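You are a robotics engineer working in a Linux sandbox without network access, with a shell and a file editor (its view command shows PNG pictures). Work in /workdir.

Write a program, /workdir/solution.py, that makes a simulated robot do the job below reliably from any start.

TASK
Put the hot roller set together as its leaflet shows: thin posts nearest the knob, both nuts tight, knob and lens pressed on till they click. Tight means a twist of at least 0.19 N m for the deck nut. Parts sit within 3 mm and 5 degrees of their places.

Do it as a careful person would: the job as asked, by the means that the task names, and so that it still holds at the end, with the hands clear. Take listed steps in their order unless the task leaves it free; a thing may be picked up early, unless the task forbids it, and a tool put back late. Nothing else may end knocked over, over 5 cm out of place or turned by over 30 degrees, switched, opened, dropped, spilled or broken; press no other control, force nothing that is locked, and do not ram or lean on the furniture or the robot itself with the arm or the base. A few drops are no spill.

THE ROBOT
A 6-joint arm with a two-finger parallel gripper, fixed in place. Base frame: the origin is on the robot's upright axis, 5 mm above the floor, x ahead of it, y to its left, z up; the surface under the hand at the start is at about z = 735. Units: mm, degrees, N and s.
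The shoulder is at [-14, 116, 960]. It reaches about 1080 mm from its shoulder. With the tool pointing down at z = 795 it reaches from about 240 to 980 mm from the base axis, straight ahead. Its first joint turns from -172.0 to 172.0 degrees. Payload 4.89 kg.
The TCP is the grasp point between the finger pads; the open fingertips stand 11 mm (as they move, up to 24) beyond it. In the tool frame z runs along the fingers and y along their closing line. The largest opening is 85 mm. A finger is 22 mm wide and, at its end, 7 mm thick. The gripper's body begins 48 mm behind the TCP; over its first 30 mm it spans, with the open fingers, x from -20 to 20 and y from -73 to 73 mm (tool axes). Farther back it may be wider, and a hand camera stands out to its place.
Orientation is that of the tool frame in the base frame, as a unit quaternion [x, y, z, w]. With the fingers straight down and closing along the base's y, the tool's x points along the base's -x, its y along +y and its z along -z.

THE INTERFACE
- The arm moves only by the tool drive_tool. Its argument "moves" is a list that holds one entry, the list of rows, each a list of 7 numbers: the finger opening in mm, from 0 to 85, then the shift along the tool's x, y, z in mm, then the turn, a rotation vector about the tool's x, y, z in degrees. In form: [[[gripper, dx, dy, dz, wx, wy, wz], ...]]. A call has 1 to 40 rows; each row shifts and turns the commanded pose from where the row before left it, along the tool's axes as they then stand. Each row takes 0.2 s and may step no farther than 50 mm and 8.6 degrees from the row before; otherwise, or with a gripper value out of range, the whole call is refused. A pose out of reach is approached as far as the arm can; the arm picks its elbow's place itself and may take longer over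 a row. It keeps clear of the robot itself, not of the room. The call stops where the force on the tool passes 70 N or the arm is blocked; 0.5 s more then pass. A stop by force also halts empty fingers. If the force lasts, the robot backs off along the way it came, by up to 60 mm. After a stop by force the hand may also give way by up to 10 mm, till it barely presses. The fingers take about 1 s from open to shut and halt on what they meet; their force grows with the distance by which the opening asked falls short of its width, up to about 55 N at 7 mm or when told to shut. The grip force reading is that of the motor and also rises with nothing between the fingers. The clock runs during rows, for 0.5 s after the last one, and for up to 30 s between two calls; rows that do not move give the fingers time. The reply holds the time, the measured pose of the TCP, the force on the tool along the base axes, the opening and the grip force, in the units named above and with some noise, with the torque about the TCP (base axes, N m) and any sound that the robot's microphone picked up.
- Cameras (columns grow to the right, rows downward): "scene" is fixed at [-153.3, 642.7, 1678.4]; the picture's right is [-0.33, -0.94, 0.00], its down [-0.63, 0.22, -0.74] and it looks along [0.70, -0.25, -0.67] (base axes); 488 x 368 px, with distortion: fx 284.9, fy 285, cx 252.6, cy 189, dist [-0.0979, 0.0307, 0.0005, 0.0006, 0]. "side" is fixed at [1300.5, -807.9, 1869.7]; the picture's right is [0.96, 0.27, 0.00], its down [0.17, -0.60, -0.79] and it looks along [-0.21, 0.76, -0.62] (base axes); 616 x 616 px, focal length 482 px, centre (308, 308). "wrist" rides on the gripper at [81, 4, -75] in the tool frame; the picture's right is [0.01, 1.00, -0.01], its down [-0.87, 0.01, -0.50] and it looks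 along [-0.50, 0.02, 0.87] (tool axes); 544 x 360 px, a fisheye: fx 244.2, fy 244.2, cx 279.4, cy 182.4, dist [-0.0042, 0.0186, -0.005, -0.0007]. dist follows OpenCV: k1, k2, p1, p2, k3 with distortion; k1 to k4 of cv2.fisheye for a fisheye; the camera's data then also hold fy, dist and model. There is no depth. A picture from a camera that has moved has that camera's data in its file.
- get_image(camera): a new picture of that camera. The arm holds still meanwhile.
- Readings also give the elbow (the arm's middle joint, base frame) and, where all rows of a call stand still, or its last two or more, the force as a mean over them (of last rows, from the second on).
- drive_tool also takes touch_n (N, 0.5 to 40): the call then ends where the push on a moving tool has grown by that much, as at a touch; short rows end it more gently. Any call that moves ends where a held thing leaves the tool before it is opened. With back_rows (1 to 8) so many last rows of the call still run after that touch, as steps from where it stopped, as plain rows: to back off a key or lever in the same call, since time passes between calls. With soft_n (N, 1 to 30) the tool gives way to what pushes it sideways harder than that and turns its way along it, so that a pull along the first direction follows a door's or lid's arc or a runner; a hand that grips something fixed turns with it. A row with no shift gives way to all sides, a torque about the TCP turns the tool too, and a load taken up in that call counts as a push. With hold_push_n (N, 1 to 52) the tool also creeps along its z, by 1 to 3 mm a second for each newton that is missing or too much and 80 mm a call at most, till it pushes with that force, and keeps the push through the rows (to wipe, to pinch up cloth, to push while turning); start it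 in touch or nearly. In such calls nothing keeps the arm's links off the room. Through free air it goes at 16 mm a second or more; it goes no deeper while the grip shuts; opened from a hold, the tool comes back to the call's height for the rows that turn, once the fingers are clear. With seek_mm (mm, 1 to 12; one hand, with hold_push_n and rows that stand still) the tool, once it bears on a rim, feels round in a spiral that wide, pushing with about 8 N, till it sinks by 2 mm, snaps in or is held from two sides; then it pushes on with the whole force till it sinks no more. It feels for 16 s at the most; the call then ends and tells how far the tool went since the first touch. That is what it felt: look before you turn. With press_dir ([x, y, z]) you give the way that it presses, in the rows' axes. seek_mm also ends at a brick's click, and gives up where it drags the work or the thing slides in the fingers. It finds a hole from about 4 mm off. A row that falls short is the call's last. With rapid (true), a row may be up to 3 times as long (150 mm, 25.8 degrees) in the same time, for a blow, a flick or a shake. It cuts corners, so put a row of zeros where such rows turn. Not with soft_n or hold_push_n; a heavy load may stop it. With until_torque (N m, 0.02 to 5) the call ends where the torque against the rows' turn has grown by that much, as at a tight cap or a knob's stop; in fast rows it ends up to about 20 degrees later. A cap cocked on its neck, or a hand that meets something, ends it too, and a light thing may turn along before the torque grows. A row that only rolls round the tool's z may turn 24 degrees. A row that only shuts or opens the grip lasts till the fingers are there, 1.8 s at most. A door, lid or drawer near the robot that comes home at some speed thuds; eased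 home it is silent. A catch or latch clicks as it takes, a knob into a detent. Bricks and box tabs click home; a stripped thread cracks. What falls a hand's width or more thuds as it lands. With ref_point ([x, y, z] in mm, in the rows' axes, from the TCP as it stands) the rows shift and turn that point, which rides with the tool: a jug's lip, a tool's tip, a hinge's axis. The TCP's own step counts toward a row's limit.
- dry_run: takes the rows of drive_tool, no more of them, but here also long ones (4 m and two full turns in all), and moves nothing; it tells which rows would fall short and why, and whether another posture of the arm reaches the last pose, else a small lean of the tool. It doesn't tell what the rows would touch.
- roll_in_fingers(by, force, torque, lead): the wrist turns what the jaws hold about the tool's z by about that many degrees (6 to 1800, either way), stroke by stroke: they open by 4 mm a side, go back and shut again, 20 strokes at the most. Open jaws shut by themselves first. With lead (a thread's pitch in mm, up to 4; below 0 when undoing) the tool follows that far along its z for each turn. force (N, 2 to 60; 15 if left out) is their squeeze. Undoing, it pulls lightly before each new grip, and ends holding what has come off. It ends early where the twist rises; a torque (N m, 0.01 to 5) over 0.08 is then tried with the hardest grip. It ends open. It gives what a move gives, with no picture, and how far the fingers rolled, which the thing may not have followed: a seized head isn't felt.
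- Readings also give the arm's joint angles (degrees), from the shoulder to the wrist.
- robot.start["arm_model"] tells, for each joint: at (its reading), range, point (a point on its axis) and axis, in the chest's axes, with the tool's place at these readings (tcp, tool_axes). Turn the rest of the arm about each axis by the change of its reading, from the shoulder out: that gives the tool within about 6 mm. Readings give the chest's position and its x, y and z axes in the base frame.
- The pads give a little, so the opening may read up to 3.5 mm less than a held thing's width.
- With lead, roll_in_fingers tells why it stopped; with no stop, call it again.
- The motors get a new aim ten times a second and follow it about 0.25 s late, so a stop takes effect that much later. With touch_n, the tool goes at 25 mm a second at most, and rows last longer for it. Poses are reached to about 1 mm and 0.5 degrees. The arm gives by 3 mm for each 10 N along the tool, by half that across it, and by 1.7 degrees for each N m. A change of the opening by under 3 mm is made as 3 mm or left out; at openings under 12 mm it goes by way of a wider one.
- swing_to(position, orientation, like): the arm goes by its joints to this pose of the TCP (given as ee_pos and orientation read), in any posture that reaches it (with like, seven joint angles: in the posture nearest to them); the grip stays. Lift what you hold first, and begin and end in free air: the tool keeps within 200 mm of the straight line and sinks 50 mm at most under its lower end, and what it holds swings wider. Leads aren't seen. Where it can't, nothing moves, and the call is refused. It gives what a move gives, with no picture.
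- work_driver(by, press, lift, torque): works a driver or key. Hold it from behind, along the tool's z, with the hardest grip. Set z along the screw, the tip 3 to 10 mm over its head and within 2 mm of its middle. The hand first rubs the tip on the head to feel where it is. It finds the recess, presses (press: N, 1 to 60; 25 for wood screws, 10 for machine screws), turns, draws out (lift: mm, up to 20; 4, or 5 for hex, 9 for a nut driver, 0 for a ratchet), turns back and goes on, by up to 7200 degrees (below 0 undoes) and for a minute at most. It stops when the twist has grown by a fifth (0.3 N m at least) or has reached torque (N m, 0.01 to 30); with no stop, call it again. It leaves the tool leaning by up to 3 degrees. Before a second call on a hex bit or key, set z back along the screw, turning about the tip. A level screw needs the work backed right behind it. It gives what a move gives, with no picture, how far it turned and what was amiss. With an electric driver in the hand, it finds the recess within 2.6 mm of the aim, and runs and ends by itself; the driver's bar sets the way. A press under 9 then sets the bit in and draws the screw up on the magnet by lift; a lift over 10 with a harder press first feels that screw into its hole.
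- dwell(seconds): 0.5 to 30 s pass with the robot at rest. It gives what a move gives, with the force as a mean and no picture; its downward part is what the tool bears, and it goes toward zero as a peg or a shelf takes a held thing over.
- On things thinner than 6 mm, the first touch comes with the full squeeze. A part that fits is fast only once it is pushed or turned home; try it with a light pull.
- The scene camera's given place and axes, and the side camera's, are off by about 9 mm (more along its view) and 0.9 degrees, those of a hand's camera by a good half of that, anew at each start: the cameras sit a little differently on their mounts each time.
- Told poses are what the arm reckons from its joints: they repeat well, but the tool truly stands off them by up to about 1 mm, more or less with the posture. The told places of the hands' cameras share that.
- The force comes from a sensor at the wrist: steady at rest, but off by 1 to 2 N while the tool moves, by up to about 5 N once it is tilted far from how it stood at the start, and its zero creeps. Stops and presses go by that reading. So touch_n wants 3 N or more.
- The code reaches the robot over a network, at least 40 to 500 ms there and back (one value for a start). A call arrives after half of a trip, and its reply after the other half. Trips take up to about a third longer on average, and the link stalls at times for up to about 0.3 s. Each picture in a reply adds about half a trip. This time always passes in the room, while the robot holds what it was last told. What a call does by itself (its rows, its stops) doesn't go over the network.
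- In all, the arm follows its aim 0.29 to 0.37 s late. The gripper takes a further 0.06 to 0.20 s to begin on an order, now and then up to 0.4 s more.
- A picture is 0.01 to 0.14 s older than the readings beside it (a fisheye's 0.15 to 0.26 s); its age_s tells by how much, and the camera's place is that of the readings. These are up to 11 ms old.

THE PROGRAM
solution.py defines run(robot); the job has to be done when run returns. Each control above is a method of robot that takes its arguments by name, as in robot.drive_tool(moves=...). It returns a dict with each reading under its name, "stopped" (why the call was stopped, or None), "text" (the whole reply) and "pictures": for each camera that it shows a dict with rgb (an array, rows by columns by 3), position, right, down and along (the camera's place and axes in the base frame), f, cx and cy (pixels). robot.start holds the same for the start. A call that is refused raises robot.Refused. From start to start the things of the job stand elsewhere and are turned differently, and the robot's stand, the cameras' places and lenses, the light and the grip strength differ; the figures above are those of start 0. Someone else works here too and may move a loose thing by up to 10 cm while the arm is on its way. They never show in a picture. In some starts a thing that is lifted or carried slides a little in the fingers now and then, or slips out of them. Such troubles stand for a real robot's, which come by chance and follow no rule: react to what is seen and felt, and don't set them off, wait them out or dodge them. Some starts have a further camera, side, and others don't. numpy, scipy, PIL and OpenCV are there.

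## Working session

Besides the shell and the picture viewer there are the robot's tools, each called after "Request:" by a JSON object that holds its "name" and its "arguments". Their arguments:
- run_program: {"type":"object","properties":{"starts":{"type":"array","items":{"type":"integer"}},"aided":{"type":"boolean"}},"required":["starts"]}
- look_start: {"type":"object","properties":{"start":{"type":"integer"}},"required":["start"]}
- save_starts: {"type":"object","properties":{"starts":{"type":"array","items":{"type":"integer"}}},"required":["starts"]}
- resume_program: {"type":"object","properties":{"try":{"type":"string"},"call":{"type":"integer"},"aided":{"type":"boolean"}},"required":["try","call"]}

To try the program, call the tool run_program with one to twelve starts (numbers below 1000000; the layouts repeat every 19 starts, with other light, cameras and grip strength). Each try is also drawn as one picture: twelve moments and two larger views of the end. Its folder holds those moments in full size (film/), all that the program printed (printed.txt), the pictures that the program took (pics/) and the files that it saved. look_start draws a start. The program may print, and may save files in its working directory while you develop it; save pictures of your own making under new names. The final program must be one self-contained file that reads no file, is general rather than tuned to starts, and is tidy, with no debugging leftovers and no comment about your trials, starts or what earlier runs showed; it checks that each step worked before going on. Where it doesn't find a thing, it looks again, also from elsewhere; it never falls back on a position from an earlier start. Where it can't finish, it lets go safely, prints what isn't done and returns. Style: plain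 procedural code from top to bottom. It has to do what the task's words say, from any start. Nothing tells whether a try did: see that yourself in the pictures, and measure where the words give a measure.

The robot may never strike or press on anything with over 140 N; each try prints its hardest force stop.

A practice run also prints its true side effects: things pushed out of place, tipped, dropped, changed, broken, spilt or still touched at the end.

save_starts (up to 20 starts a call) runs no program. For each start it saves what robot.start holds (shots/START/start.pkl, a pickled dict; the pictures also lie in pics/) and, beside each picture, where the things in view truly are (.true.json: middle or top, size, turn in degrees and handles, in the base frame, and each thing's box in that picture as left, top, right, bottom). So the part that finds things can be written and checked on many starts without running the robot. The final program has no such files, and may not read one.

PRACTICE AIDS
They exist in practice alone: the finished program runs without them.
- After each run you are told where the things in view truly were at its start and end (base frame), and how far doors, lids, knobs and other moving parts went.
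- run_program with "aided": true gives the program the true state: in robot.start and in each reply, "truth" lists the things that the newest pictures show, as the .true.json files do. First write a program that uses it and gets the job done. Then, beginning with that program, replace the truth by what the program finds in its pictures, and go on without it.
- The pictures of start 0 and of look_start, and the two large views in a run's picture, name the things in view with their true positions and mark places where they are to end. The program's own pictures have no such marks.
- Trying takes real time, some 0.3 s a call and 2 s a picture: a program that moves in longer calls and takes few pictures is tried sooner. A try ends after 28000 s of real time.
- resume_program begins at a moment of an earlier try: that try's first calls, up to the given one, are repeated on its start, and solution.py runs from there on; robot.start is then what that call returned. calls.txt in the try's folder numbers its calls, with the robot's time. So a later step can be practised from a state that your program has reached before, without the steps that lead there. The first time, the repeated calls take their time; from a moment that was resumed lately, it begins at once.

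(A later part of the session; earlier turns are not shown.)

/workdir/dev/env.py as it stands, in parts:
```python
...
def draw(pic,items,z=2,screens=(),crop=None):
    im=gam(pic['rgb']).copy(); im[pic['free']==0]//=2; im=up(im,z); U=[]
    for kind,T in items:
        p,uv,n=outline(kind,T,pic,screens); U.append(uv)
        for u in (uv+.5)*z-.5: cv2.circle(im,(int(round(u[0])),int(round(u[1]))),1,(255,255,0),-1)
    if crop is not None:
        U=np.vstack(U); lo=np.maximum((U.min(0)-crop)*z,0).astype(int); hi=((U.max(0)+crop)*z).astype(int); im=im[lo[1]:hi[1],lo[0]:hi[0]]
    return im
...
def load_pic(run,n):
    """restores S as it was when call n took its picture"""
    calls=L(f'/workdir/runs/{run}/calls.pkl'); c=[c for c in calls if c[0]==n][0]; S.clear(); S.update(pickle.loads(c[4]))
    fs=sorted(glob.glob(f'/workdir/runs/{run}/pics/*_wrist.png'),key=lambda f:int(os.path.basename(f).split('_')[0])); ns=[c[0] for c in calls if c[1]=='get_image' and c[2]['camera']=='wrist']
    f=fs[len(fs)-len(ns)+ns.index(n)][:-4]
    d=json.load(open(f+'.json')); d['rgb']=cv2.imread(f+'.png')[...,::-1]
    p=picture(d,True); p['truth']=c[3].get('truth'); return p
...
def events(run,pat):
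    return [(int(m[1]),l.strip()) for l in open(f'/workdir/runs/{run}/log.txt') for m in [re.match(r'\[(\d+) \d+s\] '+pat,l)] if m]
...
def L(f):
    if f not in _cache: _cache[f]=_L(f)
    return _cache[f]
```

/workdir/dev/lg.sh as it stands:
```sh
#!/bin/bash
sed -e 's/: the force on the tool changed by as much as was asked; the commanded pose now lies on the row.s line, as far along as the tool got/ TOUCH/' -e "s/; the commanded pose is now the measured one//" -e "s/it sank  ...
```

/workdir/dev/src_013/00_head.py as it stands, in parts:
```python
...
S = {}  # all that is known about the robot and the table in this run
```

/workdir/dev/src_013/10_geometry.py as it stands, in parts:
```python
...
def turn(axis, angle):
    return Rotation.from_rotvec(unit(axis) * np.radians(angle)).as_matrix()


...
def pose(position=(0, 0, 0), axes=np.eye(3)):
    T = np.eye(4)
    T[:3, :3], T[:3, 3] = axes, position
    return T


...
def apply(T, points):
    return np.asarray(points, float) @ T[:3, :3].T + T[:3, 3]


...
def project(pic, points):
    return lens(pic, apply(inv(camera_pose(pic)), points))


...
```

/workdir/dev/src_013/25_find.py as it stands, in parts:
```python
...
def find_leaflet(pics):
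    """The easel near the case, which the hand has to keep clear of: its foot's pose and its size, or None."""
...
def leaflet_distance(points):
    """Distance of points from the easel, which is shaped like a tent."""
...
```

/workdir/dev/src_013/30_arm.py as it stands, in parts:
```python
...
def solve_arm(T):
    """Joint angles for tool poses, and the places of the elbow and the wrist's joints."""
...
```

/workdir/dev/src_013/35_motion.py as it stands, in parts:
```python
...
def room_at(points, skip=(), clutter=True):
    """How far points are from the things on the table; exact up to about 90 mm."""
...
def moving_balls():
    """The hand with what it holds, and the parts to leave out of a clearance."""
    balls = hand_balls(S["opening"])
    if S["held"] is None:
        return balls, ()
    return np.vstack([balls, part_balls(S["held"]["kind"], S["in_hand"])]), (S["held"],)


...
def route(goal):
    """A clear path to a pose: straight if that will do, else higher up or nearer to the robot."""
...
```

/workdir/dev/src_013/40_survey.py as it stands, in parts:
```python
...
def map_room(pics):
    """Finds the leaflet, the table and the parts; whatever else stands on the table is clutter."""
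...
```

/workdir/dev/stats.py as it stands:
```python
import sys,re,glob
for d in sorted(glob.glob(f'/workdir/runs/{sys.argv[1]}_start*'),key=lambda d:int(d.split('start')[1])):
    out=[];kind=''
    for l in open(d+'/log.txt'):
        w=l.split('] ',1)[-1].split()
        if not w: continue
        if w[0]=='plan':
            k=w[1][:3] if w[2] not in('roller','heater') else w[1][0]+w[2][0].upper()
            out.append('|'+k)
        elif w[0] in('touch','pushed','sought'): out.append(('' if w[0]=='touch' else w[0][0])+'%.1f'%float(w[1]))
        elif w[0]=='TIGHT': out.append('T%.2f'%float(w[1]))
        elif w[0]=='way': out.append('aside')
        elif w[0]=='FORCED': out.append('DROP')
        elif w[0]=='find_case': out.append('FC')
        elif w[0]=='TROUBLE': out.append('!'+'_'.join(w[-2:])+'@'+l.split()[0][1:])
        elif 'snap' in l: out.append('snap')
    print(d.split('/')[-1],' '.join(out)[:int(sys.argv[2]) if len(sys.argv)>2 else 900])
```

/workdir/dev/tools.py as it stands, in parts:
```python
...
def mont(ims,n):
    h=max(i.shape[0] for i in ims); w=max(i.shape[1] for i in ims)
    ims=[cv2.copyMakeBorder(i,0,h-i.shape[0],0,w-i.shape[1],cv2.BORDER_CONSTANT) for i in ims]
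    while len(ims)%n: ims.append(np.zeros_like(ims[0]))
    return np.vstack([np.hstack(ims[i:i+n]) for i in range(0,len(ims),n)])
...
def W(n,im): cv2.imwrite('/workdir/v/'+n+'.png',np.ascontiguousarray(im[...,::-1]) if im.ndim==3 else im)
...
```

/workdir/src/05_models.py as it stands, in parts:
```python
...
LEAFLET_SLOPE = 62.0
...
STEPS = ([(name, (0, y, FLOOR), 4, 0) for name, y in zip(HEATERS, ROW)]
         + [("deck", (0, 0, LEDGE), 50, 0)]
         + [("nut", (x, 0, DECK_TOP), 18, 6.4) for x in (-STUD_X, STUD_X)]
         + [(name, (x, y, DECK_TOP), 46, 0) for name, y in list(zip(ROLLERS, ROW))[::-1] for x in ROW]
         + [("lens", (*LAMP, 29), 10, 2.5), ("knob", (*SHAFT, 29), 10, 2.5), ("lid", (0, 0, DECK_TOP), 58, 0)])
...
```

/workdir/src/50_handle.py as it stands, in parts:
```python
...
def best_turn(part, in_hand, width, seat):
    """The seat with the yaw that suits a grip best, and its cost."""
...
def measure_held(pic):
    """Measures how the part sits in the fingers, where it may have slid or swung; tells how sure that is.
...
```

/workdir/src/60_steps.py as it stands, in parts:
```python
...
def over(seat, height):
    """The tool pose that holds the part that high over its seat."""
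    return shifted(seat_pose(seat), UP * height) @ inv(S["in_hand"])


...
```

```bash
cd /workdir; python3 dev/stats.py 014 600; bash dev/lg.sh 014_start35 | sed -n '/plan lid/,$p' | head -12 | cut -c1-200; grep -h -E "AGAIN|\] case|find_case" runs/014_start*/log.txt | sed 's/  */ /g' | cut -c1-130
```

```text
014_start23 |tH 0.2 |mH 0.3 |tH 0.0 |dec 0.2 |nut 10.9 p1.1 T0.34 |nut 0.4 T0.39 |lR -0.6 |lR -0.5 |lR -0.8 |mR 0.1 |mR -0.0 |mR 0.0 |sR -0.0 |sR -0.1 |sR 0.1 |len 4.9 p-0.4 snap |kno 6.0 p6.0 s0.2 snap |lid 0.2
014_start25 |tH !heater_slipped@30 |tH !heater_slipped@48 |tH aside |tH -0.0 |mH 0.2 |tH 0.2 |dec 0.0 |nut 2.5 T0.34 |nut 9.8 p2.2 T0.38 |lR -0.3 |lR -0.3 |lR 0.3 |mR 0.3 |mR -0.0 |mR -0.0 |sR -2.1 |sR 0.4 |sR 0.5 |len 5.4 p0.1 snap |kno !the_knob@502 |kno 5.3 p3.0 s-0.7 snap |lid -0.1
014_start26 |tH 0.1 |mH -0.1 |tH 0.1 |dec 0.0 |nut 0.8 T0.39 |nut 0.9 T0.35 |lR -0.4 |lR -0.7 |lR -0.6 |mR -0.1 |mR -0.1 |mR -0.1 |sR 44.4 p33.5 s0.3 FC FC |sR 0.0 |sR -0.0 |len 4.9 p-0.4 snap |kno 5.5 p5.4 s-0.3 snap |lid 0.3
014_start31 |tH 0.5 |mH 0.9 |tH 0.3 |dec 0.5 |nut 11.1 p5.9 s1.1 FC T0.41 |nut 1.2 T0.41 |lR 0.1 |lR 0.0 |lR 0.0 |mR 0.2 |mR 0.6 |mR 0.0 |sR 0.0 |sR 0.3 |sR 41.3 p31.9 s0.3 |len 4.3 p0.3 snap |kno 6.1 p6.1 snap s-1.0 |lid 0.2
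014_start32 |tH 5.5 p0.0 |mH 0.3 |tH 5.4 p3.1 s-0.7 FC FC |dec -0.0 |nut 10.1 p4.6 T0.41 |nut 0.6 T0.36 |lR -0.2 |lR 0.2 |lR 0.0 |mR -0.0 |mR 0.1 |mR 0.1 |sR -0.8 |sR -0.8 |sR -0.3 |len 3.8 p3.4 snap s-2.7 |kno 0.2 snap |lid 0.1
014_start33 |tH 0.3 |mH 0.4 |tH 0.2 |dec 0.6 |nut 1.8 T0.35 |nut 9.9 p2.9 T0.51 |lR -0.3 |lR 40.6 p28.8 s0.2 |lR -0.4 |mR -0.0 |mR 0.3 |mR 0.3 |sR 0.1 |sR -0.1 |sR 0.2 |len 5.0 p4.9 s0.2 snap |kno snap -0.8 |lid 0.2
014_start34 |tH 0.2 |mH 0.4 |tH 0.4 |dec 0.1 |nut 10.7 p9.3 s0.9 T0.51 |nut 10.2 p0.6 T0.44 |lR 0.2 |lR -0.3 |lR 0.1 |mR -0.0 |mR -0.3 |mR -0.0 |sR 0.4 |sR 0.1 |sR -0.0 |len 4.9 p4.7 s-0.1 snap |kno 5.9 p5.9 s-0.2 snap |lid aside |lid 1.0
014_start35 |tH 0.3 |mH 1.0 |tH !heater_slipped@64 |tH 0.8 |dec !the_deck@95 |dec !deck_slipped@112 |dec 0.5 |nut 10.1 p7.9 s0.4 FC T0.38 |nut 9.2 p0.2 T0.42 |lR -0.0 |lR 0.3 |lR !roller_slipped@345 |lR 0.4 |mR -0.1 |mR 0.3 |mR 0.5 |sR 0.2 |sR 0.0 |sR 0.0 |len 5.0 p5.0 snap s-1.0 |kno !the_fingers@508 !knob_slipped@510 |kno aside |kno 5.9 p1.8 snap |lid !the_arm@575 !the_arm@576 !the_arm@577 !the_arm@578 !the_arm@579 !the_arm@580 !the_arm@581 !the_arm@582 !the_arm@583 !the_arm@584 !the_arm@585 !the_arm@586
014_start36 |tH 0.3 |mH 0.2 |tH 0.1 |dec 0.3 |nut 9.9 p3.9 T0.36 |nut FC 11.0 p10.7 s2.8 T0.34 FC |lR -0.6 |lR 42.0 p30.1 s0.0 |lR -0.3 |mR -0.5 |mR -0.3 |mR 0.1 |sR 41.6 p32.8 s0.1 |sR 0.3 |sR -0.0 |len 4.9 p5.1 snap s-1.5 |kno 5.0 p3.5 s-0.6 snap |lid 1.1
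014_start37 |tH !heater_slipped@30 |tH aside |tH 0.0 |mH 0.3 |tH -0.2 |dec -0.1 |nut 0.3 T0.36 |nut 0.1 T0.37 FC |lR 0.1 |lR -0.8 |lR !roller_slipped@323 |lR aside |lR -0.3 |mR -0.1 |mR -0.1 |mR -0.1 |sR 0.2 |sR 0.1 |sR 0.2 |len 4.3 p0.3 snap |kno -0.2 snap |lid 0.1
[568 1408s] plan lid 64 14.415 ((15.999999999983942), (12.999999999999996))
[570 1413s] relocate lid 0.7 0.7 [-0.82 0.57 0. 0. 0. -0.05] ERR[ 0.86 -1.42 0.73] 0.3 truetilt 0
[572 1420s] > {'touch_n': 6} F [0.3, -0.4, 0.3] M [0.04, 0.08, -0.02] open 40.0 
[573 1422s] gripped 28.5 26.942 [-0.08 -0.7 -0.37 0.03 -0.04 -0.15]
[575 1425s] held lid 0.59 [ 0.22 -0.74 -0.2 0.03 0.45 0.03] tilt 0.5 ERR[ 0.51 -0.77 -0.38] 0.2 truetilt 0 0.59
[575 1425s] TROUBLE no clear way for the arm
[576 1427s] TROUBLE no clear way for the arm
[577 1430s] TROUBLE no clear way for the arm
[578 1432s] TROUBLE no clear way for the arm
[579 1434s] TROUBLE no clear way for the arm
[580 1436s] TROUBLE no clear way for the arm
[581 1439s] TROUBLE no clear way for the arm
[365 800s] case 1.0 [-1.33 -1.56 0. 0. 0. -0.24] ERR[-0.48 0.21 0.86] 0.2 truetilt 0
[373 812s] find_case 0.97 ERR[-0.26 0.42 0.86] 0.1 truetilt 0
[373 812s] find_case 0.394 ERR[-40.97 87.03 0.86] 0.2 truetilt 0
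[112 246s] case 0.29 [-0.16 -2.37 0. 0. 0. 0.16] ERR[2.81 0.89 0.39] -1.6 truetilt 0
[120 259s] find_case 0.903 ERR[0.35 0.23 0.39] -0.1 truetilt 0
[80 197s] case 0.99 [-1.48 1.72 0. 0. 0. 0.12] ERR[0.74 0.73 1.14] -0.2 truetilt 0
[88 212s] find_case 0.815 ERR[1.06 0.32 1.14] -0.2 truetilt 0
[88 212s] find_case 0.34 ERR[62.99 60.19 1.14] 0.2 truetilt 0
[158 401s] case 0.98 [ 0.61 -1.24 0. 0. 0. 0.4 ] ERR[ 0.36 -0.72 0.19] 0.2 truetilt 0
[166 418s] find_case 0.916 ERR[ 0.53 -0.49 0.19] 0.3 truetilt 0
[464 1149s] INSPECT small roller 0.69 [-0.33 0.9 0.39] 0.2 ERR[ 0.72 -0.63 0.87] truetilt 0 AGAIN
[176 388s] case 0.99 [-1.11 -0.62 0. 0. 0. -0.09] ERR[-0.63 0.29 -0. ] 0.4 truetilt 0
[187 415s] case 0.7 [ 0.3 0.07 0. 0. 0. -0.02] ERR[-0.96 0.72 -0. ] 0.4 truetilt 0
[195 427s] find_case 0.93 ERR[-0.43 0.44 -0. ] 0.4 truetilt 0
[282 619s] find_case 0.943 ERR[ 0.32 0.11 -0. ] -0.1 truetilt 0
[280 641s] find_case 0.924 ERR[-0.98 -0.5 0.02] 0.2 truetilt 0
```

View /workdir/runs/014_start35/film.png

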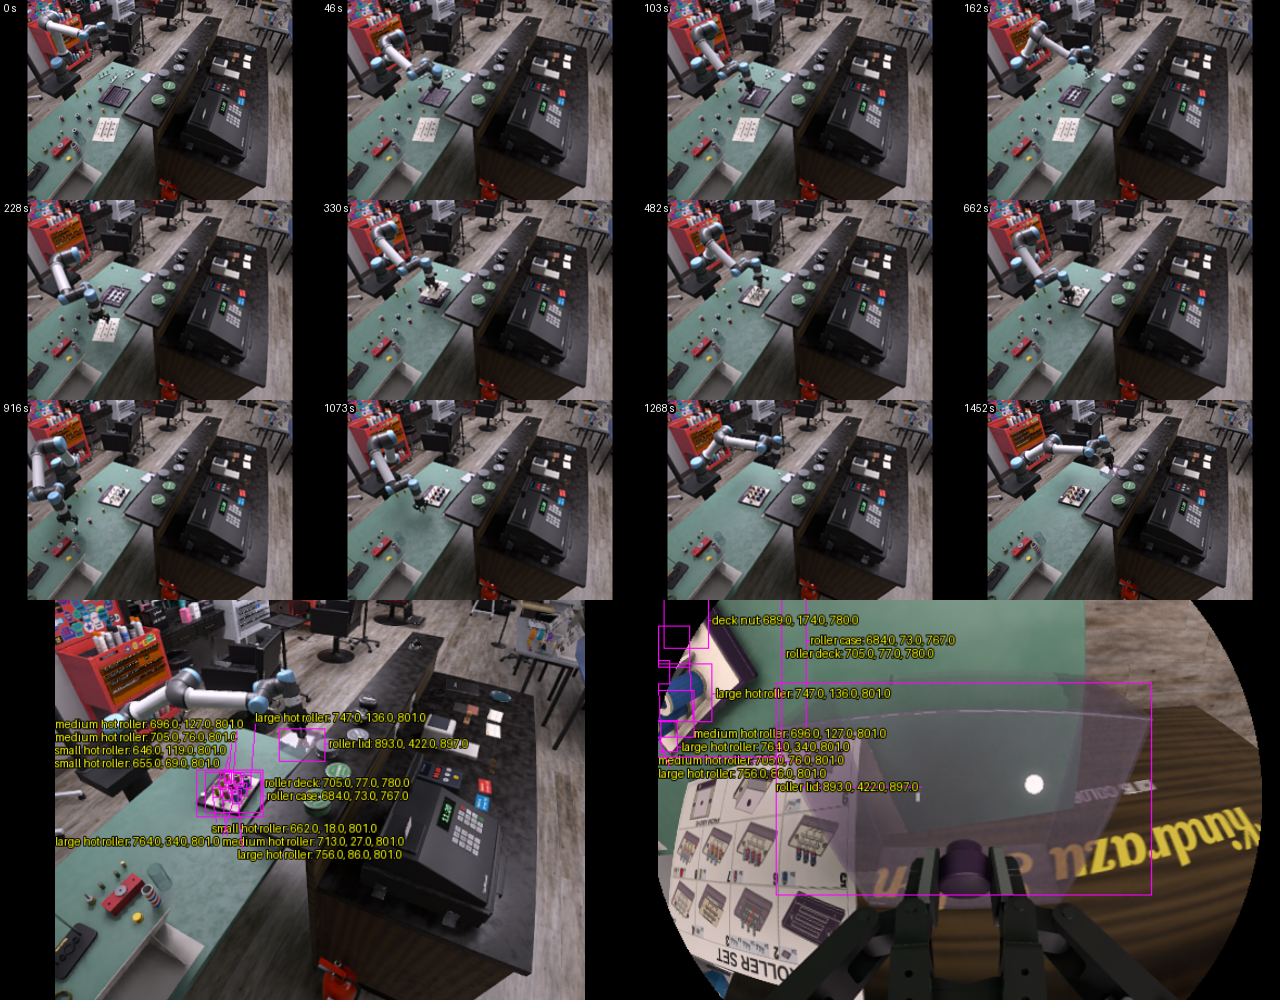

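```bash
cd /workdir && cat >> dev/env.py <<'E'
def clutter_of(run):
    global log
    f=f'/workdir/runs/{run}/clutter.pkl'
    if not os.path.exists(f):
        n=events(run,'calibrated')[0][0]; ns=[c[0] for c in L(f'/workdir/runs/{run}/calls.pkl') if c[1]=='get_image']
        pics=[load_pic(run,k) for k in ns if k<=n]; load_pic(run,ns[len(pics)]); S['parts']=[]; lg=log; log=lambda *a:0
        map_room(pics); log=lg; pickle.dump(S['clutter'].data,open(f,'wb'))
    return cKDTree(L(f))
def restore(run,n):
    c=clutter_of(run); p=load_pic(run,n); S['clutter']=c; return p
E
cat > /tmp/a.py <<'E'
exec(open('/workdir/dev/env.py').read())
run='014_start35'; p=restore(run,575); measure_held(p); part=S['held']
seat,cost=best_turn(part,S['in_hand'],S['width'],STEPS[-1][1]); print(seat,cost)
goal=over(seat,84*S['scale']); start=S['tool']; print(solve_arm(start)[0],solve_arm(goal)[0],reachable(start),reachable(goal),S['limits'].T)
balls,skip=moving_balls(); print(clearance(np.array([start,goal]),balls,skip))
rc=reachable
def reachable(T):
    r=rc(T); print('reach',r.astype(int)); return r
cl=clearance
def clearance(*a):
    r=cl(*a); print('room',r.min()); return r
try: route(goal)
except Exception as e: print(e)
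E
python3 /tmp/a.py | cut -c1-200
```

```text
Traceback (most recent call last):
  File "/tmp/a.py", line 2, in <module>
    run='014_start35'; p=restore(run,575); measure_held(p); part=S['held']
                         ~~~~~~~^^^^^^^^^
  File "<string>", line 69, in restore
  File "<string>", line 66, in clutter_of
  File "/workdir/src/40_survey.py", line 75, in map_room
    take_stock(COUNTS, pics, S["case"][:3, 3], 680)
    ~~~~~~~~~~^^^^^^^^^^^^^^^^^^^^^^^^^^^^^^^^^^^^^
  File "/workdir/src/25_find.py", line 178, in take_stock
    remember(kind, T)
    ~~~~~~~~^^^^^^^^^
  File "/workdir/src/25_find.py", line 166, in remember
    points = S["clutter"].data
             ~^^^^^^^^^^^
KeyError: 'clutter'
```

```bash
cd /workdir && sed -i "s/S\['parts'\]=\[\]; lg=log/S['parts']=[]; S['clutter']=cKDTree([(0,0,0)]); lg=log/" dev/env.py && python3 /tmp/a.py | cut -c1-200
```

```text
held lid 0.59 [ 0.22 -0.74 -0.2   0.03  0.45  0.03] tilt 0.5  0.59
(0, 0, 32.0, np.int64(180)) 7.328152435727966
[ 20.79  62.28  28.38 104.65  97.95  28.39] [ -7.08  18.38 104.6  138.84  85.46 -15.74] True True [[-167.  -92.   12.  -63.   25. -172.]
 [ 167.  109.  161.  270.  155.  172.]]
[-7.88 26.44]
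room -7.884736487072331
room -19.048244421743107
reach [1 1 1 1 1 1 1 1 1 1 1]
room -18.378472189750106
reach [1 1 1 1 1 1 1 1 1 1 1 1 1]
room -11.961728385560122
reach [1 1 1 1 1 1 1 1 1 1 1 1 1 1 1 1 1 1 1 1 1]
room -11.446950770735697
reach [1 1 1 1 1 1 1 1 1 1 1 1 1 1 1 1 1 1 1 1 1 1 1]
room -12.168380377408226
reach [1 1 1 1 1 1 1 1 1 1 1 1 1 1 1 1 1 1 1 1 1 1 1 1]
room -11.4391579935741
reach [1 1 1 1 1 1 1 1 1 1 1 1 1 1 1 1 1 1 1 1 1 1 1 1 1 1]
room -11.65966899744177
reach [1 1 1 1 1 1 1 1 1 1 1 1 1 1 1 1 1 1 1 1 1 1 1 1 1 1 1]
room -10.281115038841193
reach [1 1 1 1 1 1 1 1 1 1 1 1 1 1 1 1 1 1 1 1 1 1 1 1 1 1 1 1]
room -11.541501761213652
reach [1 1 1 1 1 1 1 1 1 1 1 1 1 1 1 1 1 1 1 1 1 1 1 1 1 1 1 1 1]
no clear way for the arm
```

```bash
cd /workdir && cat > /tmp/a.py <<'E'
exec(open('/workdir/dev/env.py').read())
run='014_start35'; p=restore(run,575); balls,skip=moving_balls(); P=apply(S['tool'],balls[:,:3]); r=room_at(P,skip)-balls[:,3]; i=r.argmin()
print(balls[i],P[i],r[i],leaflet_distance(P[i]),S['clutter'].query(P[i]),S['leaflet'],S['table'])
ims=[]
for n in (575,570,8,10):
    p=load_pic(run,n); foot,size=S['leaflet']; S['scale']=size
    im=draw(p,[('leaflet',foot@pose(axes=turn((1,0,0),LEAFLET_SLOPE)))],1.5); u=project(p,P[i])*1.5; cv2.circle(im,(int(u[0]),int(u[1])),5,(255,0,0),2); ims.append(im)
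W('a',mont(ims,2))
E
python3 /tmp/a.py | cut -c1-200
```

```text
[-53.94 -81.17 111.04   1.  ] [956.92 328.82 852.95] -7.205673012940082 -0.2056730129400819 (97.90553298596889, 17928) (array([[ -0.01,   1.  ,   0.  , 879.78],
       [ -1.  ,  -0.01,   0.  , 118.67],
       [  0.  ,   0.  ,   1.  , 743.47],
       [  0.  ,   0.  ,   0.  ,   1.  ]]), np.float64(1.020022176141966)) 743.4725282862789Traceback (most recent call last):
  File "/tmp/a.py", line 6, in <module>
    p=load_pic(run,n); foot,size=S['leaflet']; S['scale']=size
  File "<string>", line 32, in load_pic
TypeError: a bytes-like object is required, not 'NoneType'
```

View /workdir/v/a.png

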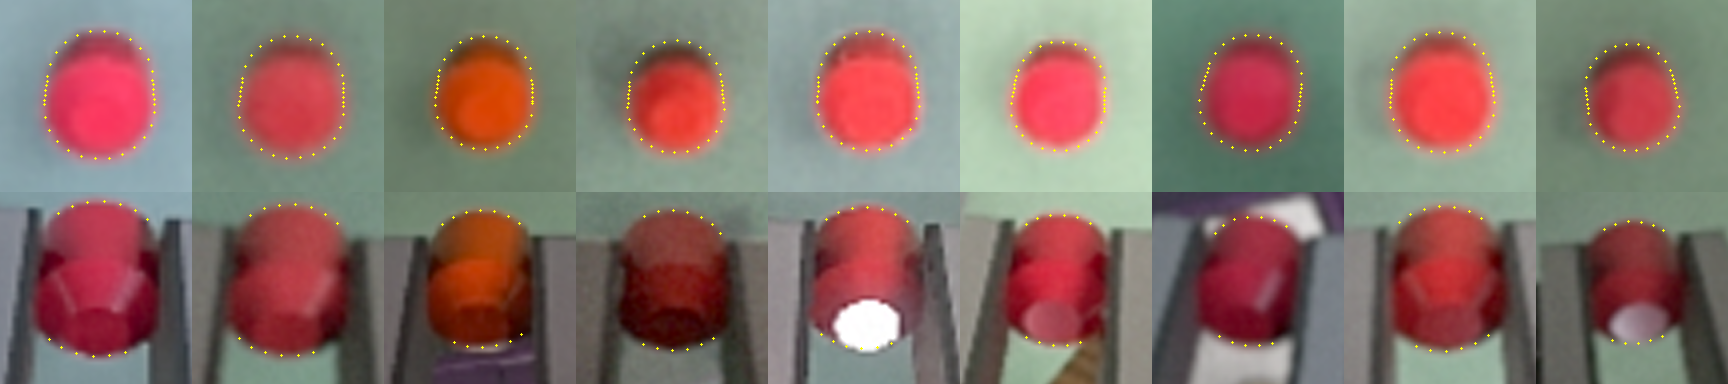

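```bash
cd /workdir && sed -i "s/for n in (575,570,8,10):/lf=S['leaflet']; me=S['mount_error']\nfor n in (575,570,9,11):/; s/foot,size=S\['leaflet'\];/foot,size=lf; S['mount_error']=me;/; s/1\.5/2/g" /tmp/a.py && sed -i "s/W('a',mont(ims,2))/W('a',cv2.resize(mont(ims,2),None,fx=.75,fy=.75,interpolation=cv2.INTER_AREA))/" /tmp/a.py && python3 /tmp/a.py | tail -1 | cut -c1-200
```

```text
       [  0.  ,   0.  ,   0.  ,   1.  ]]), np.float64(1.020022176141966)) 743.4725282862789
```

View /workdir/v/a.png

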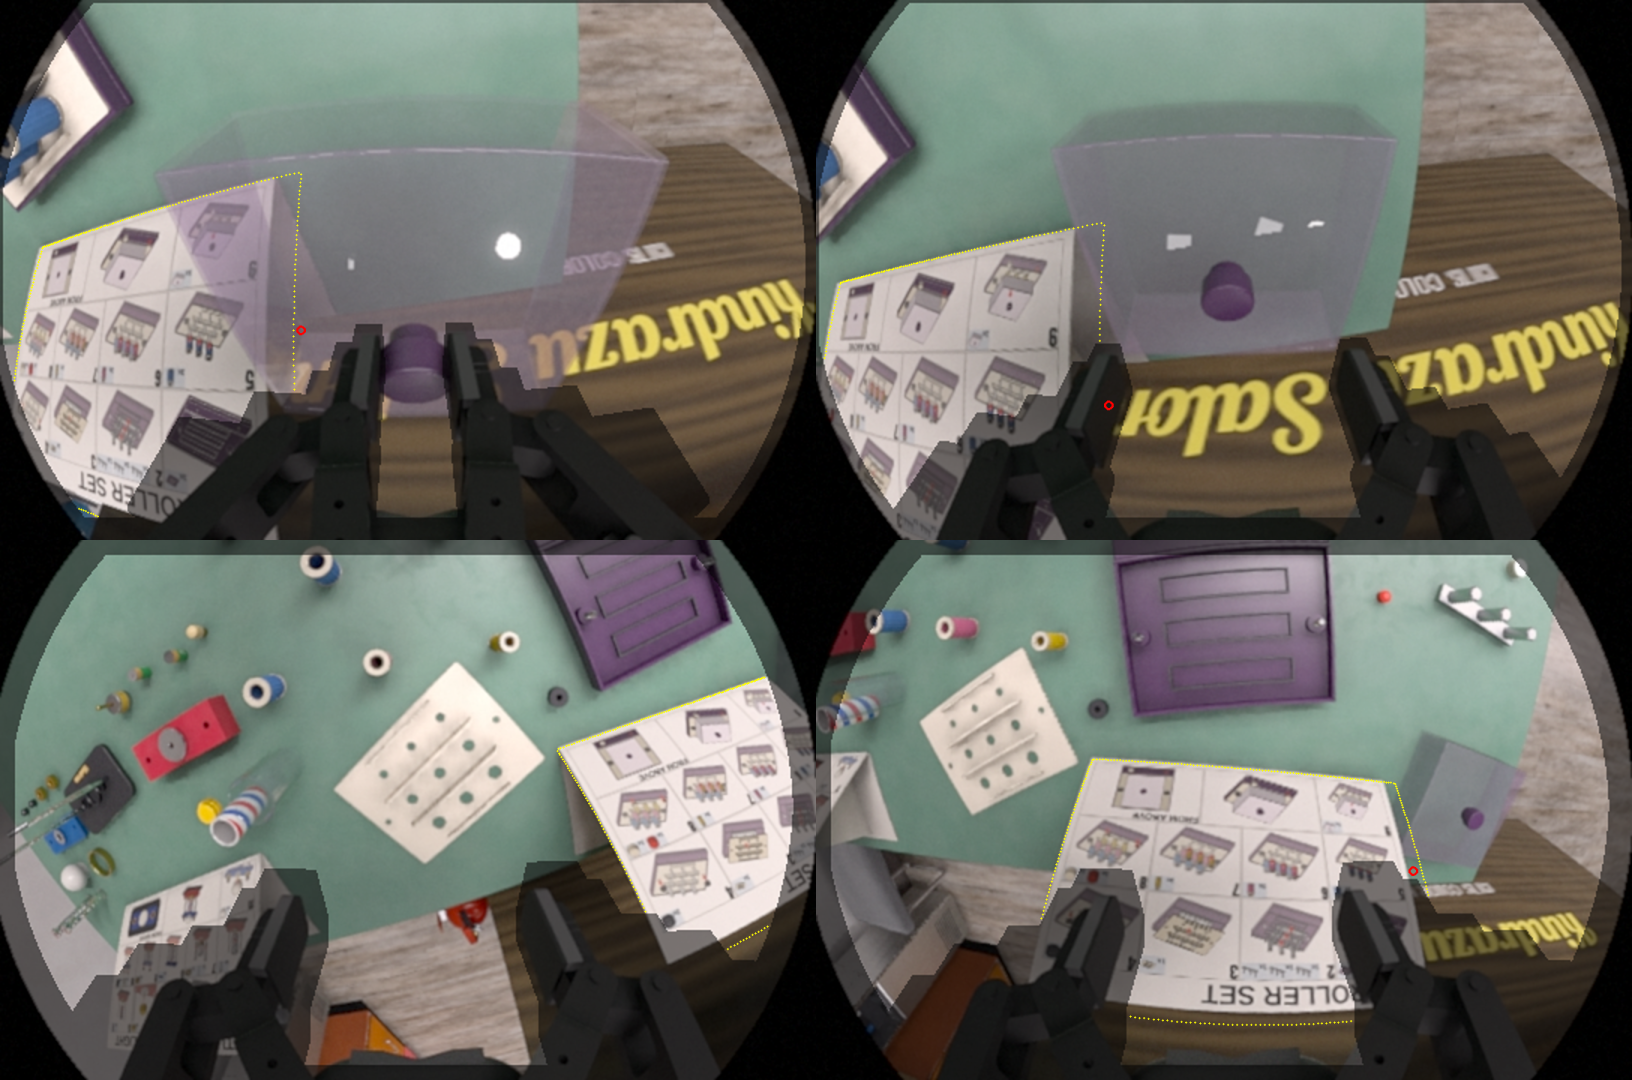

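```bash
cd /workdir && cat > /tmp/a.py <<'E'
exec(open('/workdir/dev/env.py').read())
rf=fit
for d in sorted(glob.glob('/workdir/runs/01[34]_start*')):
    run=d.split('/')[-1]; n=events(run,'calibrated')[0][0]; ns=[c[0] for c in L(f'{d}/calls.pkl') if c[1]=='get_image']
    pics=[load_pic(run,k) for k in ns if k<=n]; load_pic(run,ns[len(pics)]); out=[]
    def fit(*a,**k):
        r=rf(*a,**k); out.append((round(r[1],2),round(S['scale'],3))); return r
    lf=find_leaflet(pics); print(run,round(S['scale'],3),np.array(out).ravel(),round(lf[1],3)); _cache.clear()
E
python3 /tmp/a.py; bash dev/lg.sh 014_start35 | sed -n '/plan deck/,/INSPECT deck/p' | cut -c1-190; bash dev/lg.sh 014_start35 | sed -n '/plan knob/,/lowered/p' | cut -c1-190;  bash dev/lg.sh 014_start25 | sed -n '/plan knob/,/touch /p' | cut -c1-190
```

```text
013_start19 0.974 [0.66 1.1  0.66 1.06 0.68 1.02] 1.102
013_start20 1.056 [0.77 1.04 0.77 1.04 0.77 1.04] 1.036
013_start21 0.999 [0.65 1.03 0.66 1.03 0.66 1.03] 1.026
013_start22 1.027 [0.77 1.07 0.77 1.07 0.77 1.07] 1.068
013_start24 0.938 [0.54 1.09 0.64 1.14 0.69 0.97] 1.139
013_start27 0.94 [0.75 1.06 0.75 1.06 0.75 1.06] 1.064
013_start28 0.939 [0.87 1.06 0.88 1.06 0.85 1.03] 1.06
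013_start29 0.956 [0.9 1.  0.9 1.  0.9 1. ] 1.003
013_start30 0.925 [0.61 1.07 0.63 0.95 0.63 0.95] 1.073
014_start23 1.006 [0.79 1.05 0.8  1.05 0.79 1.05] 1.048
014_start25 1.009 [0.85 1.01 0.86 1.01 0.87 1.01] 1.011
014_start26 1.028 [0.78 1.04 0.78 1.04 0.77 1.04] 1.042
014_start31 0.958 [0.64 1.03 0.65 1.01 0.67 1.02] 1.023
014_start32 1.027 [0.48 1.05 0.64 1.04 0.65 1.04] 1.044
014_start33 0.938 [0.66 1.07 0.67 1.08 0.68 1.08] 1.076
014_start34 1.001 [0.74 1.04 0.87 0.95 0.77 1.02] 0.946
014_start35 0.949 [0.73 1.02 0.73 0.98 0.7  0.98] 1.02
014_start36 0.981 [0.77 1.02 0.77 1.02 0.78 1.02] 1.021
014_start37 0.921 [0.86 1.03 0.85 1.03 0.86 1.03] 1.027
[90 222s] plan deck 173 11.306 ((0.0), (12.999999999999993))
[92 228s] relocate deck 0.91 0.91 [-0.22 0.02 0. 0. 0. -0.03] ERR[ 0.45 -0.98 0.91] -0.2 truetilt 0
[94 235s] > {'touch_n': 6} F [0.5, -0.5, 0.7] M [0.06, 0.07, 0.0] open 66.5 
[95 237s] gripped 3.5 53.125 [-0.24 0.11 -0.31 0.12 0.19 0.06]
[95 237s] TROUBLE the fingers missed the deck
[105 261s] stock deck [ 859.71 -325.61] -65.2 0.86 ERR[-0.29 -1.61 0.91] -0.2 truetilt 0
[105 261s] plan deck 157 11.26 ((0.0), (12.999999999999993))
[107 269s] relocate deck 0.91 0.91 [-0.01 0.13 0. 0. 0. -0. ] ERR[-0.17 -1.55 0.91] -0.2 truetilt 0
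[109 275s] > {'touch_n': 6} F [0.9, -0.5, 0.4] M [0.07, 0.13, -0.01] open 66.5 
[110 278s] gripped 53.2 53.125 [-0.05 0.1 -0.21 -0.35 0.09 -0.08]
[111 280s] > {} F [0.6, -0.9, 0.0] M [0.1, 0.1, -0.02] open 37.2 stopped in row 6: the held thing left the tool
[112 282s] TROUBLE the deck slipped
[121 304s] stock deck [ 862.75 -328.87] -64.8 0.89 ERR[ 0.75 -0.87 0.91] 0.2 truetilt 0
[121 304s] plan deck 151 11.256 ((0.0), (12.999999999999993))
[123 314s] relocate deck 0.89 0.89 [-0.13 0.01 0. 0. 0. -0.03] ERR[ 0.71 -0.75 0.91] 0.2 truetilt 0
[125 320s] > {'touch_n': 6} F [0.6, -0.5, 1.1] M [0.06, 0.09, 0.0] open 66.0 
[126 323s] gripped 53.2 53.125 [ 0.12 0.04 -0.11 0.26 -0.03 0.21]
[128 325s] held deck 0.81 [-0.06 -0.11 -0.43 0.03 0.17 0.07] tilt 0.12 ERR[-0.42 -1.25 0.51] 0.2 truetilt 0 0.81
[130 330s] held deck 0.84 [ 0.05 0.04 -0.14 0.03 -0.01 0. ] tilt 0.46 ERR[ 0.49 -0.25 0.72] -0.0 truetilt 0 0.84
[132 334s] held deck 0.86 [ 0. 0.02 -0.05 -0.01 -0.07 -0. ] tilt 0.09 ERR[ 0.44 -0.41 0.64] -0.5 truetilt 0 0.86
[134 341s] > {'touch_n': 4} F [0.2, -0.8, 1.4] M [0.09, 0.07, 0.06] open 53.2 stopped in row 17 TOUCH
[134 341s] touch 0.511
[138 347s] INSPECT deck 0.87 [-0.1 0.21 0.52] 0.1 ERR[ 0.43 -0.11 0.99] -0.5 truetilt 0 
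[501 1238s] plan knob 232 11.794 ((0.0), (13.000000000000004))
[503 1249s] relocate knob 0.9 0.6 [-0.18 -0.13 0. 0. 0. 0. ] 
[505 1256s] > {'touch_n': 6} F [-0.2, -0.2, 0.7] M [0.02, 0.01, -0.01] open 37.5 
[506 1258s] gripped 24.5 24.286 [ 0.31 0.39 0.23 -0.17 0.19 0.2 ]
[508 1260s] held knob 0.21 [3.81 0.01 3.95 0. 0.38 0. ] tilt 0.43 -0.09
[508 1260s] TROUBLE the knob sits badly in the fingers
[509 1262s] > {} F [0.5, -1.0, -0.3] M [0.14, 0.09, -0.01] open 0.0 stopped in row 1: the held thing left the tool
[510 1264s] TROUBLE the knob slipped
[519 1279s] clues knob [([703., 465., 763.]), 0.66), ([693., 415., 863.]), 0.26), ([693., 515., 863.]), 0.18)]
[527 1297s] identify knob fill 0.516 sure 0.789 tilt 89.058 low -0.343 [707.55 467.61 755.41] [((0.79), 90), ((0.78), 90), ((0.76), 90), ((0.68), 90), ((0.67), 90)]
[527 1297s] plan knob 13 inf None
[527 1297s] way round knob 20.219 pick lean 19.058 put lean -50.0 ((24.28592629189016), (37.28592629189016))
[529 1309s] relocate knob 0.79 0.79 [ 0.01 -0.03 0.76 -0.52 0. 0.01] 
[531 1316s] > {'touch_n': 6} F [-0.1, -1.3, 0.0] M [0.15, 0.0, -0.03] open 37.2 
[532 1318s] gripped 24.5 24.286 [-0.11 -0.19 -0.16 0.12 -0.02 -0.27]
[534 1321s] held knob 0.84 [-0.74 -0.16 -0.39 0. -0.55 0.34] tilt 89.6 0.81
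[537 1336s] > {'touch_n': 4} F [-1.1, -2.1, -1.7] M [0.29, -0.03, -0.19] open 24.5 
[537 1336s] lowered knob 0.419 tilt 19.761
[539 1340s] plan knob 213 11.811 ((0.0), (13.000000000000004))
[541 1352s] relocate knob 0.91 0.6 [ 4.25 0.63 0. -0. -0. -0. ] 
[543 1359s] > {'touch_n': 6} F [-0.6, -0.6, 0.2] M [0.1, -0.06, -0.03] open 38.0 
[544 1362s] gripped 24.5 24.286 [ 0.83 0.05 0.33 -0.11 0.44 0.12]
[546 1364s] held knob 0.78 [-0.09 0.11 -0.01 0. -0. -0. ] tilt 0.1 0.78
[548 1368s] held knob 0.7 [ 0.21 0.04 -0.12 0.01 -0.79 -0. ] tilt 1.04 0.67
[550 1371s] held knob 0.78 [ 0.01 -0.01 -0.01 0.01 -0.03 0. ] tilt 0.4 0.78
[552 1375s] > {'touch_n': 4} F [-0.5, -0.7, -0.1] M [0.12, -0.04, -0.01] open 24.5 stopped in row 5 TOUCH
[552 1375s] touch 5.855
[553 1377s] > {'hold_push_n': 7} F [-0.48, -1.62, 1.82] M [0.15, -0.05, -0.02] open 24.5 
[554 1378s] pushed 1.754
[558 1385s] INSPECT knob 0.91 [-0.22 -0.08 1.42] 0.7 
[561 1393s] > {'touch_n': 4} F [0.1, -1.4, 1.3] M [0.2, 0.02, 0.0] open 0.0 stopped in row 9 TOUCH
[562 1397s] > {'hold_push_n': 20} F [-3.47, -0.41, 18.13] M [0.17, 0.21, 0.0] open 0.0 
[564 1401s] > {'hold_push_n': 36} F [-7.64, 0.35, 32.18] M [0.26, 0.3, -0.03] open 0.0 heard: snap
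[568 1408s] INSPECT knob 0.91 [-0.1 -0.15 0.48] 1.1 
[568 1408s] plan lid 64 14.415 ((15.999999999983942), (12.999999999999996))
[570 1413s] relocate lid 0.7 0.7 [-0.82 0.57 0. 0. 0. -0.05] ERR[ 0.86 -1.42 0.73] 0.3 truetilt 0
[572 1420s] > {'touch_n': 6} F [0.3, -0.4, 0.3] M [0.04, 0.08, -0.02] open 40.0 
[573 1422s] gripped 28.5 26.942 [-0.08 -0.7 -0.37 0.03 -0.04 -0.15]
[575 1425s] held lid 0.59 [ 0.22 -0.74 -0.2 0.03 0.45 0.03] tilt 0.5 ERR[ 0.51 -0.77 -0.38] 0.2 truetilt 0 0.59
[575 1425s] TROUBLE no clear way for the arm
[576 1427s] TROUBLE no clear way for the arm
[577 1430s] TROUBLE no clear way for the arm
[578 1432s] TROUBLE no clear way for the arm
[579 1434s] TROUBLE no clear way for the arm
[580 1436s] TROUBLE no clear way for the arm
[581 1439s] TROUBLE no clear way for the arm
[582 1441s] TROUBLE no clear way for the arm
[583 1443s] TROUBLE no clear way for the arm
[584 1445s] TROUBLE no clear way for the arm
[585 1448s] TROUBLE no clear way for the arm
[586 1450s] TROUBLE no clear way for the arm
[586 1450s] STOPPED gave up on the lid
[587 1452s] STOPPED no clear way for the arm
[587 1452s] LEFT ['lid']
[587 1452s] cpu 166.101
[497 1060s] plan knob 228 11.206 ((0.0), (13.0))
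[499 1069s] relocate knob 0.93 0.58 [-0.92 0.08 0. 0. 0. 0. ] 
[501 1075s] > {'touch_n': 6} F [0.3, 0.2, 0.3] M [-0.04, 0.03, 0.01] open 38.7 
[502 1077s] gripped 0.0 25.83 [-0.16 -0.05 0.84 -0.3 0.12 -0.03]
[502 1077s] TROUBLE the fingers missed the knob
[512 1091s] clues knob [([277., 452., 748.]), 0.72), ([527., 397., 768.]), 0.38), ([492., 452., 763.]), 0.3)]
[520 1103s] identify knob fill 0.597 sure 0.882 tilt 0.659 low -1.135 [280.34 451.53 740.95] [((0.88), 0), ((0.58), 180), ((0.57), 180), ((0.57), 20), ((0.55), 20)]
[520 1103s] plan knob 235 11.892 ((0.0), (13.0))
[522 1118s] relocate knob 0.91 0.59 [ 0.16 -0.03 0. -0. 0. 0. ] 
[524 1124s] > {'touch_n': 6} F [0.5, -0.1, 0.4] M [0.0, 0.07, 0.01] open 38.7 
[525 1126s] gripped 26.1 25.83 [-0.03 -0.73 0.44 -0.22 0.03 0.31]
[527 1128s] held knob 0.75 [-0.24 -0.13 -0.16 0. 0.14 0. ] tilt 0.51 0.75
[529 1131s] held knob 0.72 [ 0.16 -0.11 -0.33 0.01 -1.11 -0.01] tilt 1.28 0.68
[531 1133s] held knob 0.64 [ 0.19 0.12 0.02 0. 0. -0. ] tilt 0.05 0.64
[533 1136s] > {'touch_n': 4} F [-0.1, 0.8, 1.6] M [-0.15, 0.06, 0.01] open 26.1 stopped in row 5 TOUCH
[533 1136s] touch 5.297
```

```bash
cd /workdir && python3 dev/seeks.py 014; grep -h -B1 "AGAIN" runs/014_start33/log.txt | cut -c1-150; grep -h "INSPECT \(lens\|knob\)" runs/014_start*/log.txt | sed 's/  */ /g' | awk '{printf "%s | ", substr($0,index($0,"INSPECT")+8)}'
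```

```text
23 441 knob [ 0.5 -0.8  5.8] F [2.2 0.6] case [ 0.9 -0.3] SANK  dt 3.2 yaw -105 lean 1
25 536 knob [ 0.7 -0.6  6. ] F [0.8 0.5] case [-0.2 -0.3] SANK  dt 5.9 yaw -105 lean 1
26 361 small ro [-0.5  1.1 44.1] F [1.  0.1] case [-0.   0.7] SANK  dt 12.8 yaw -75 lean 0
26 450 knob [0.1 0.4 5.8] F [1.9 1.1] case [-0.1  0.5] SANK  dt 3.2 yaw -90 lean 1
31 107 nut [ 3.4 -8.4  9.9] F [0.8 0.2] case [-1.3 -0.1]   dt 16.6 yaw -164 lean 2
31 407 small ro [ 0.1 -2.1 41. ] F [ 0.4 -0.5] case [0.4 0.5] SANK  dt 7.6 yaw -120 lean 0
31 454 knob [ 1.3 -0.3  7.1] F [ 3.  -0.3] case [-0.5  0.1] SANK snap dt 3.1 yaw -105 lean 1
32 75 thick he [ 1.7 -2.9  6.1] F [0.2 0.2] case [-0.3  1. ]   dt 17.6 yaw 90 lean 0
32 424 lens [-0.3 -0.9  6.5] F [-0.3 -1. ] case [0.2 0.9] SANK snap dt 2.6 yaw 120 lean 0
33 288 large ro [ 1.8 -1.8 40.3] F [-0.7  0.6] case [-0.3 -0.4] SANK  dt 8.2 yaw -135 lean 1
33 427 lens [ 1.3 -0.5  4.7] F [0. 0.] case [0.1 0.1] SANK  dt 8.2 yaw -90 lean 1
34 107 nut [ 0.7 -0.5  9.8] F [ 0.5 -1.8] case [-0.4  0.4] SANK  dt 6.8 yaw -165 lean 1
34 409 lens [ 0.5 -0.1  5. ] F [ 0.8 -0.3] case [-0.2  0.7] SANK  dt 3.0 yaw -90 lean 0
34 439 knob [ 1.3 -0.3  6. ] F [1.6 0.3] case [0.1 0.6] SANK  dt 3.5 yaw -105 lean 7
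35 154 nut [ 0.4 -2.5  9.7] F [ 0.9 -0.4] case [-0.9  0.1] SANK  dt 7.5 yaw -165 lean 0
35 497 lens [ 0.2 -0.6  6. ] F [ 1.5 -1.8] case [-1.2  0.4] SANK snap dt 3.2 yaw -105 lean 1
36 201 nut [0.7 0.1 8.2] F [2.4 0.4] case [-0.3  0.5] SANK  dt 2.9 yaw -59 lean 0
36 315 large ro [ 3.2 -0.6 42. ] F [ 0.5 -0.8] case [-0.1 -0.2] SANK  dt 8.0 yaw -45 lean 1
36 403 small ro [ 0.2 -1.4 41.6] F [-0.2 -1.2] case [0.6 0.7] SANK  dt 8.5 yaw -90 lean 0
36 457 lens [0.4 0.9 6.4] F [ 1.6 -0.7] case [-0.2  0.5] SANK snap dt 3.2 yaw -90 lean 0
36 477 knob [1.4 0.2 5.6] F [ 1.1 -1. ] case [0.3 0.7] SANK  dt 6.0 yaw -105 lean 0
lens 0.87 [-0.1 -0.06 1.82] 0.2  | lens 0.88 [-0.22 -0.02 -0.33] 0.3  | knob 0.93 [ 0.23 -0.09 1.73] 0.6  | knob 0.93 [-0.11 -0.18 0.34] 0.7  | lens 0.94 [ 0.13 -0.3 2.49] 0.4  | lens 0.91 [-0.13 -0.23 0.96] 0.3  | knob 0.93 [-0.13 -0.08 1.68] 0.6  | knob 0.95 [-0.03 -0.4 1.06] 1.2  | lens 0.89 [-0.11 0.23 1.38] 0.1  | lens 0.91 [-0.05 -0.5 1.93] 0.5  | knob 0.91 [ 0.08 -0.14 1.98] 0.4  | knob 0.91 [-0.13 -0.12 0.08] 0.5  | lens 0.88 [-0.08 -0.1 2.07] 0.2  | lens 0.84 [-0.08 -0.01 -0.18] 0.1  | knob 0.9 [-0.2 -0.6 2.27] 1.8  | lens 0.94 [-0.56 -0.33 2.13] 0.7  | knob 0.95 [-0.06 -0.12 2.74] 0.3  | knob 0.93 [-0.33 0.15 2.19] 0.6  | lens 0.86 [0.11 0.05 0.54] 0.1  | lens 0.87 [-0.09 -0.22 0.54] 0.3  | knob 0.92 [ 0. -0.23 0.67] 0.9  | lens 0.9 [-0.43 0.13 1.36] 0.2  | lens 0.89 [-0.2 -0.53 1.96] 0.5  | knob 0.88 [-0.19 -0.25 1.91] 0.6  | knob 0.92 [-0.17 -0.52 1.96] 1.4  | lens 0.84 [ 0.09 -0.01 -0.18] 0.1  | knob 0.91 [-0.22 -0.08 1.42] 0.7  | knob 0.91 [-0.1 -0.15 0.48] 1.1  | lens 0.9 [-0.12 -0.02 0.02] 0.1  | knob 0.92 [-0.11 -0.46 2.1 ] 1.3  | knob 0.94 [ 0.01 -0.51 1.44] 1.0  | lens 0.86 [-0.04 -0.33 3.07] 0.3  | lens 0.87 [-0.25 -0.34 0.73] 0.3  | knob 0.9 [-0.16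 -0.07 0.95] 0.5  | knob 0.88 [-0.1 -0.36 0.94] 0.9  | 
```

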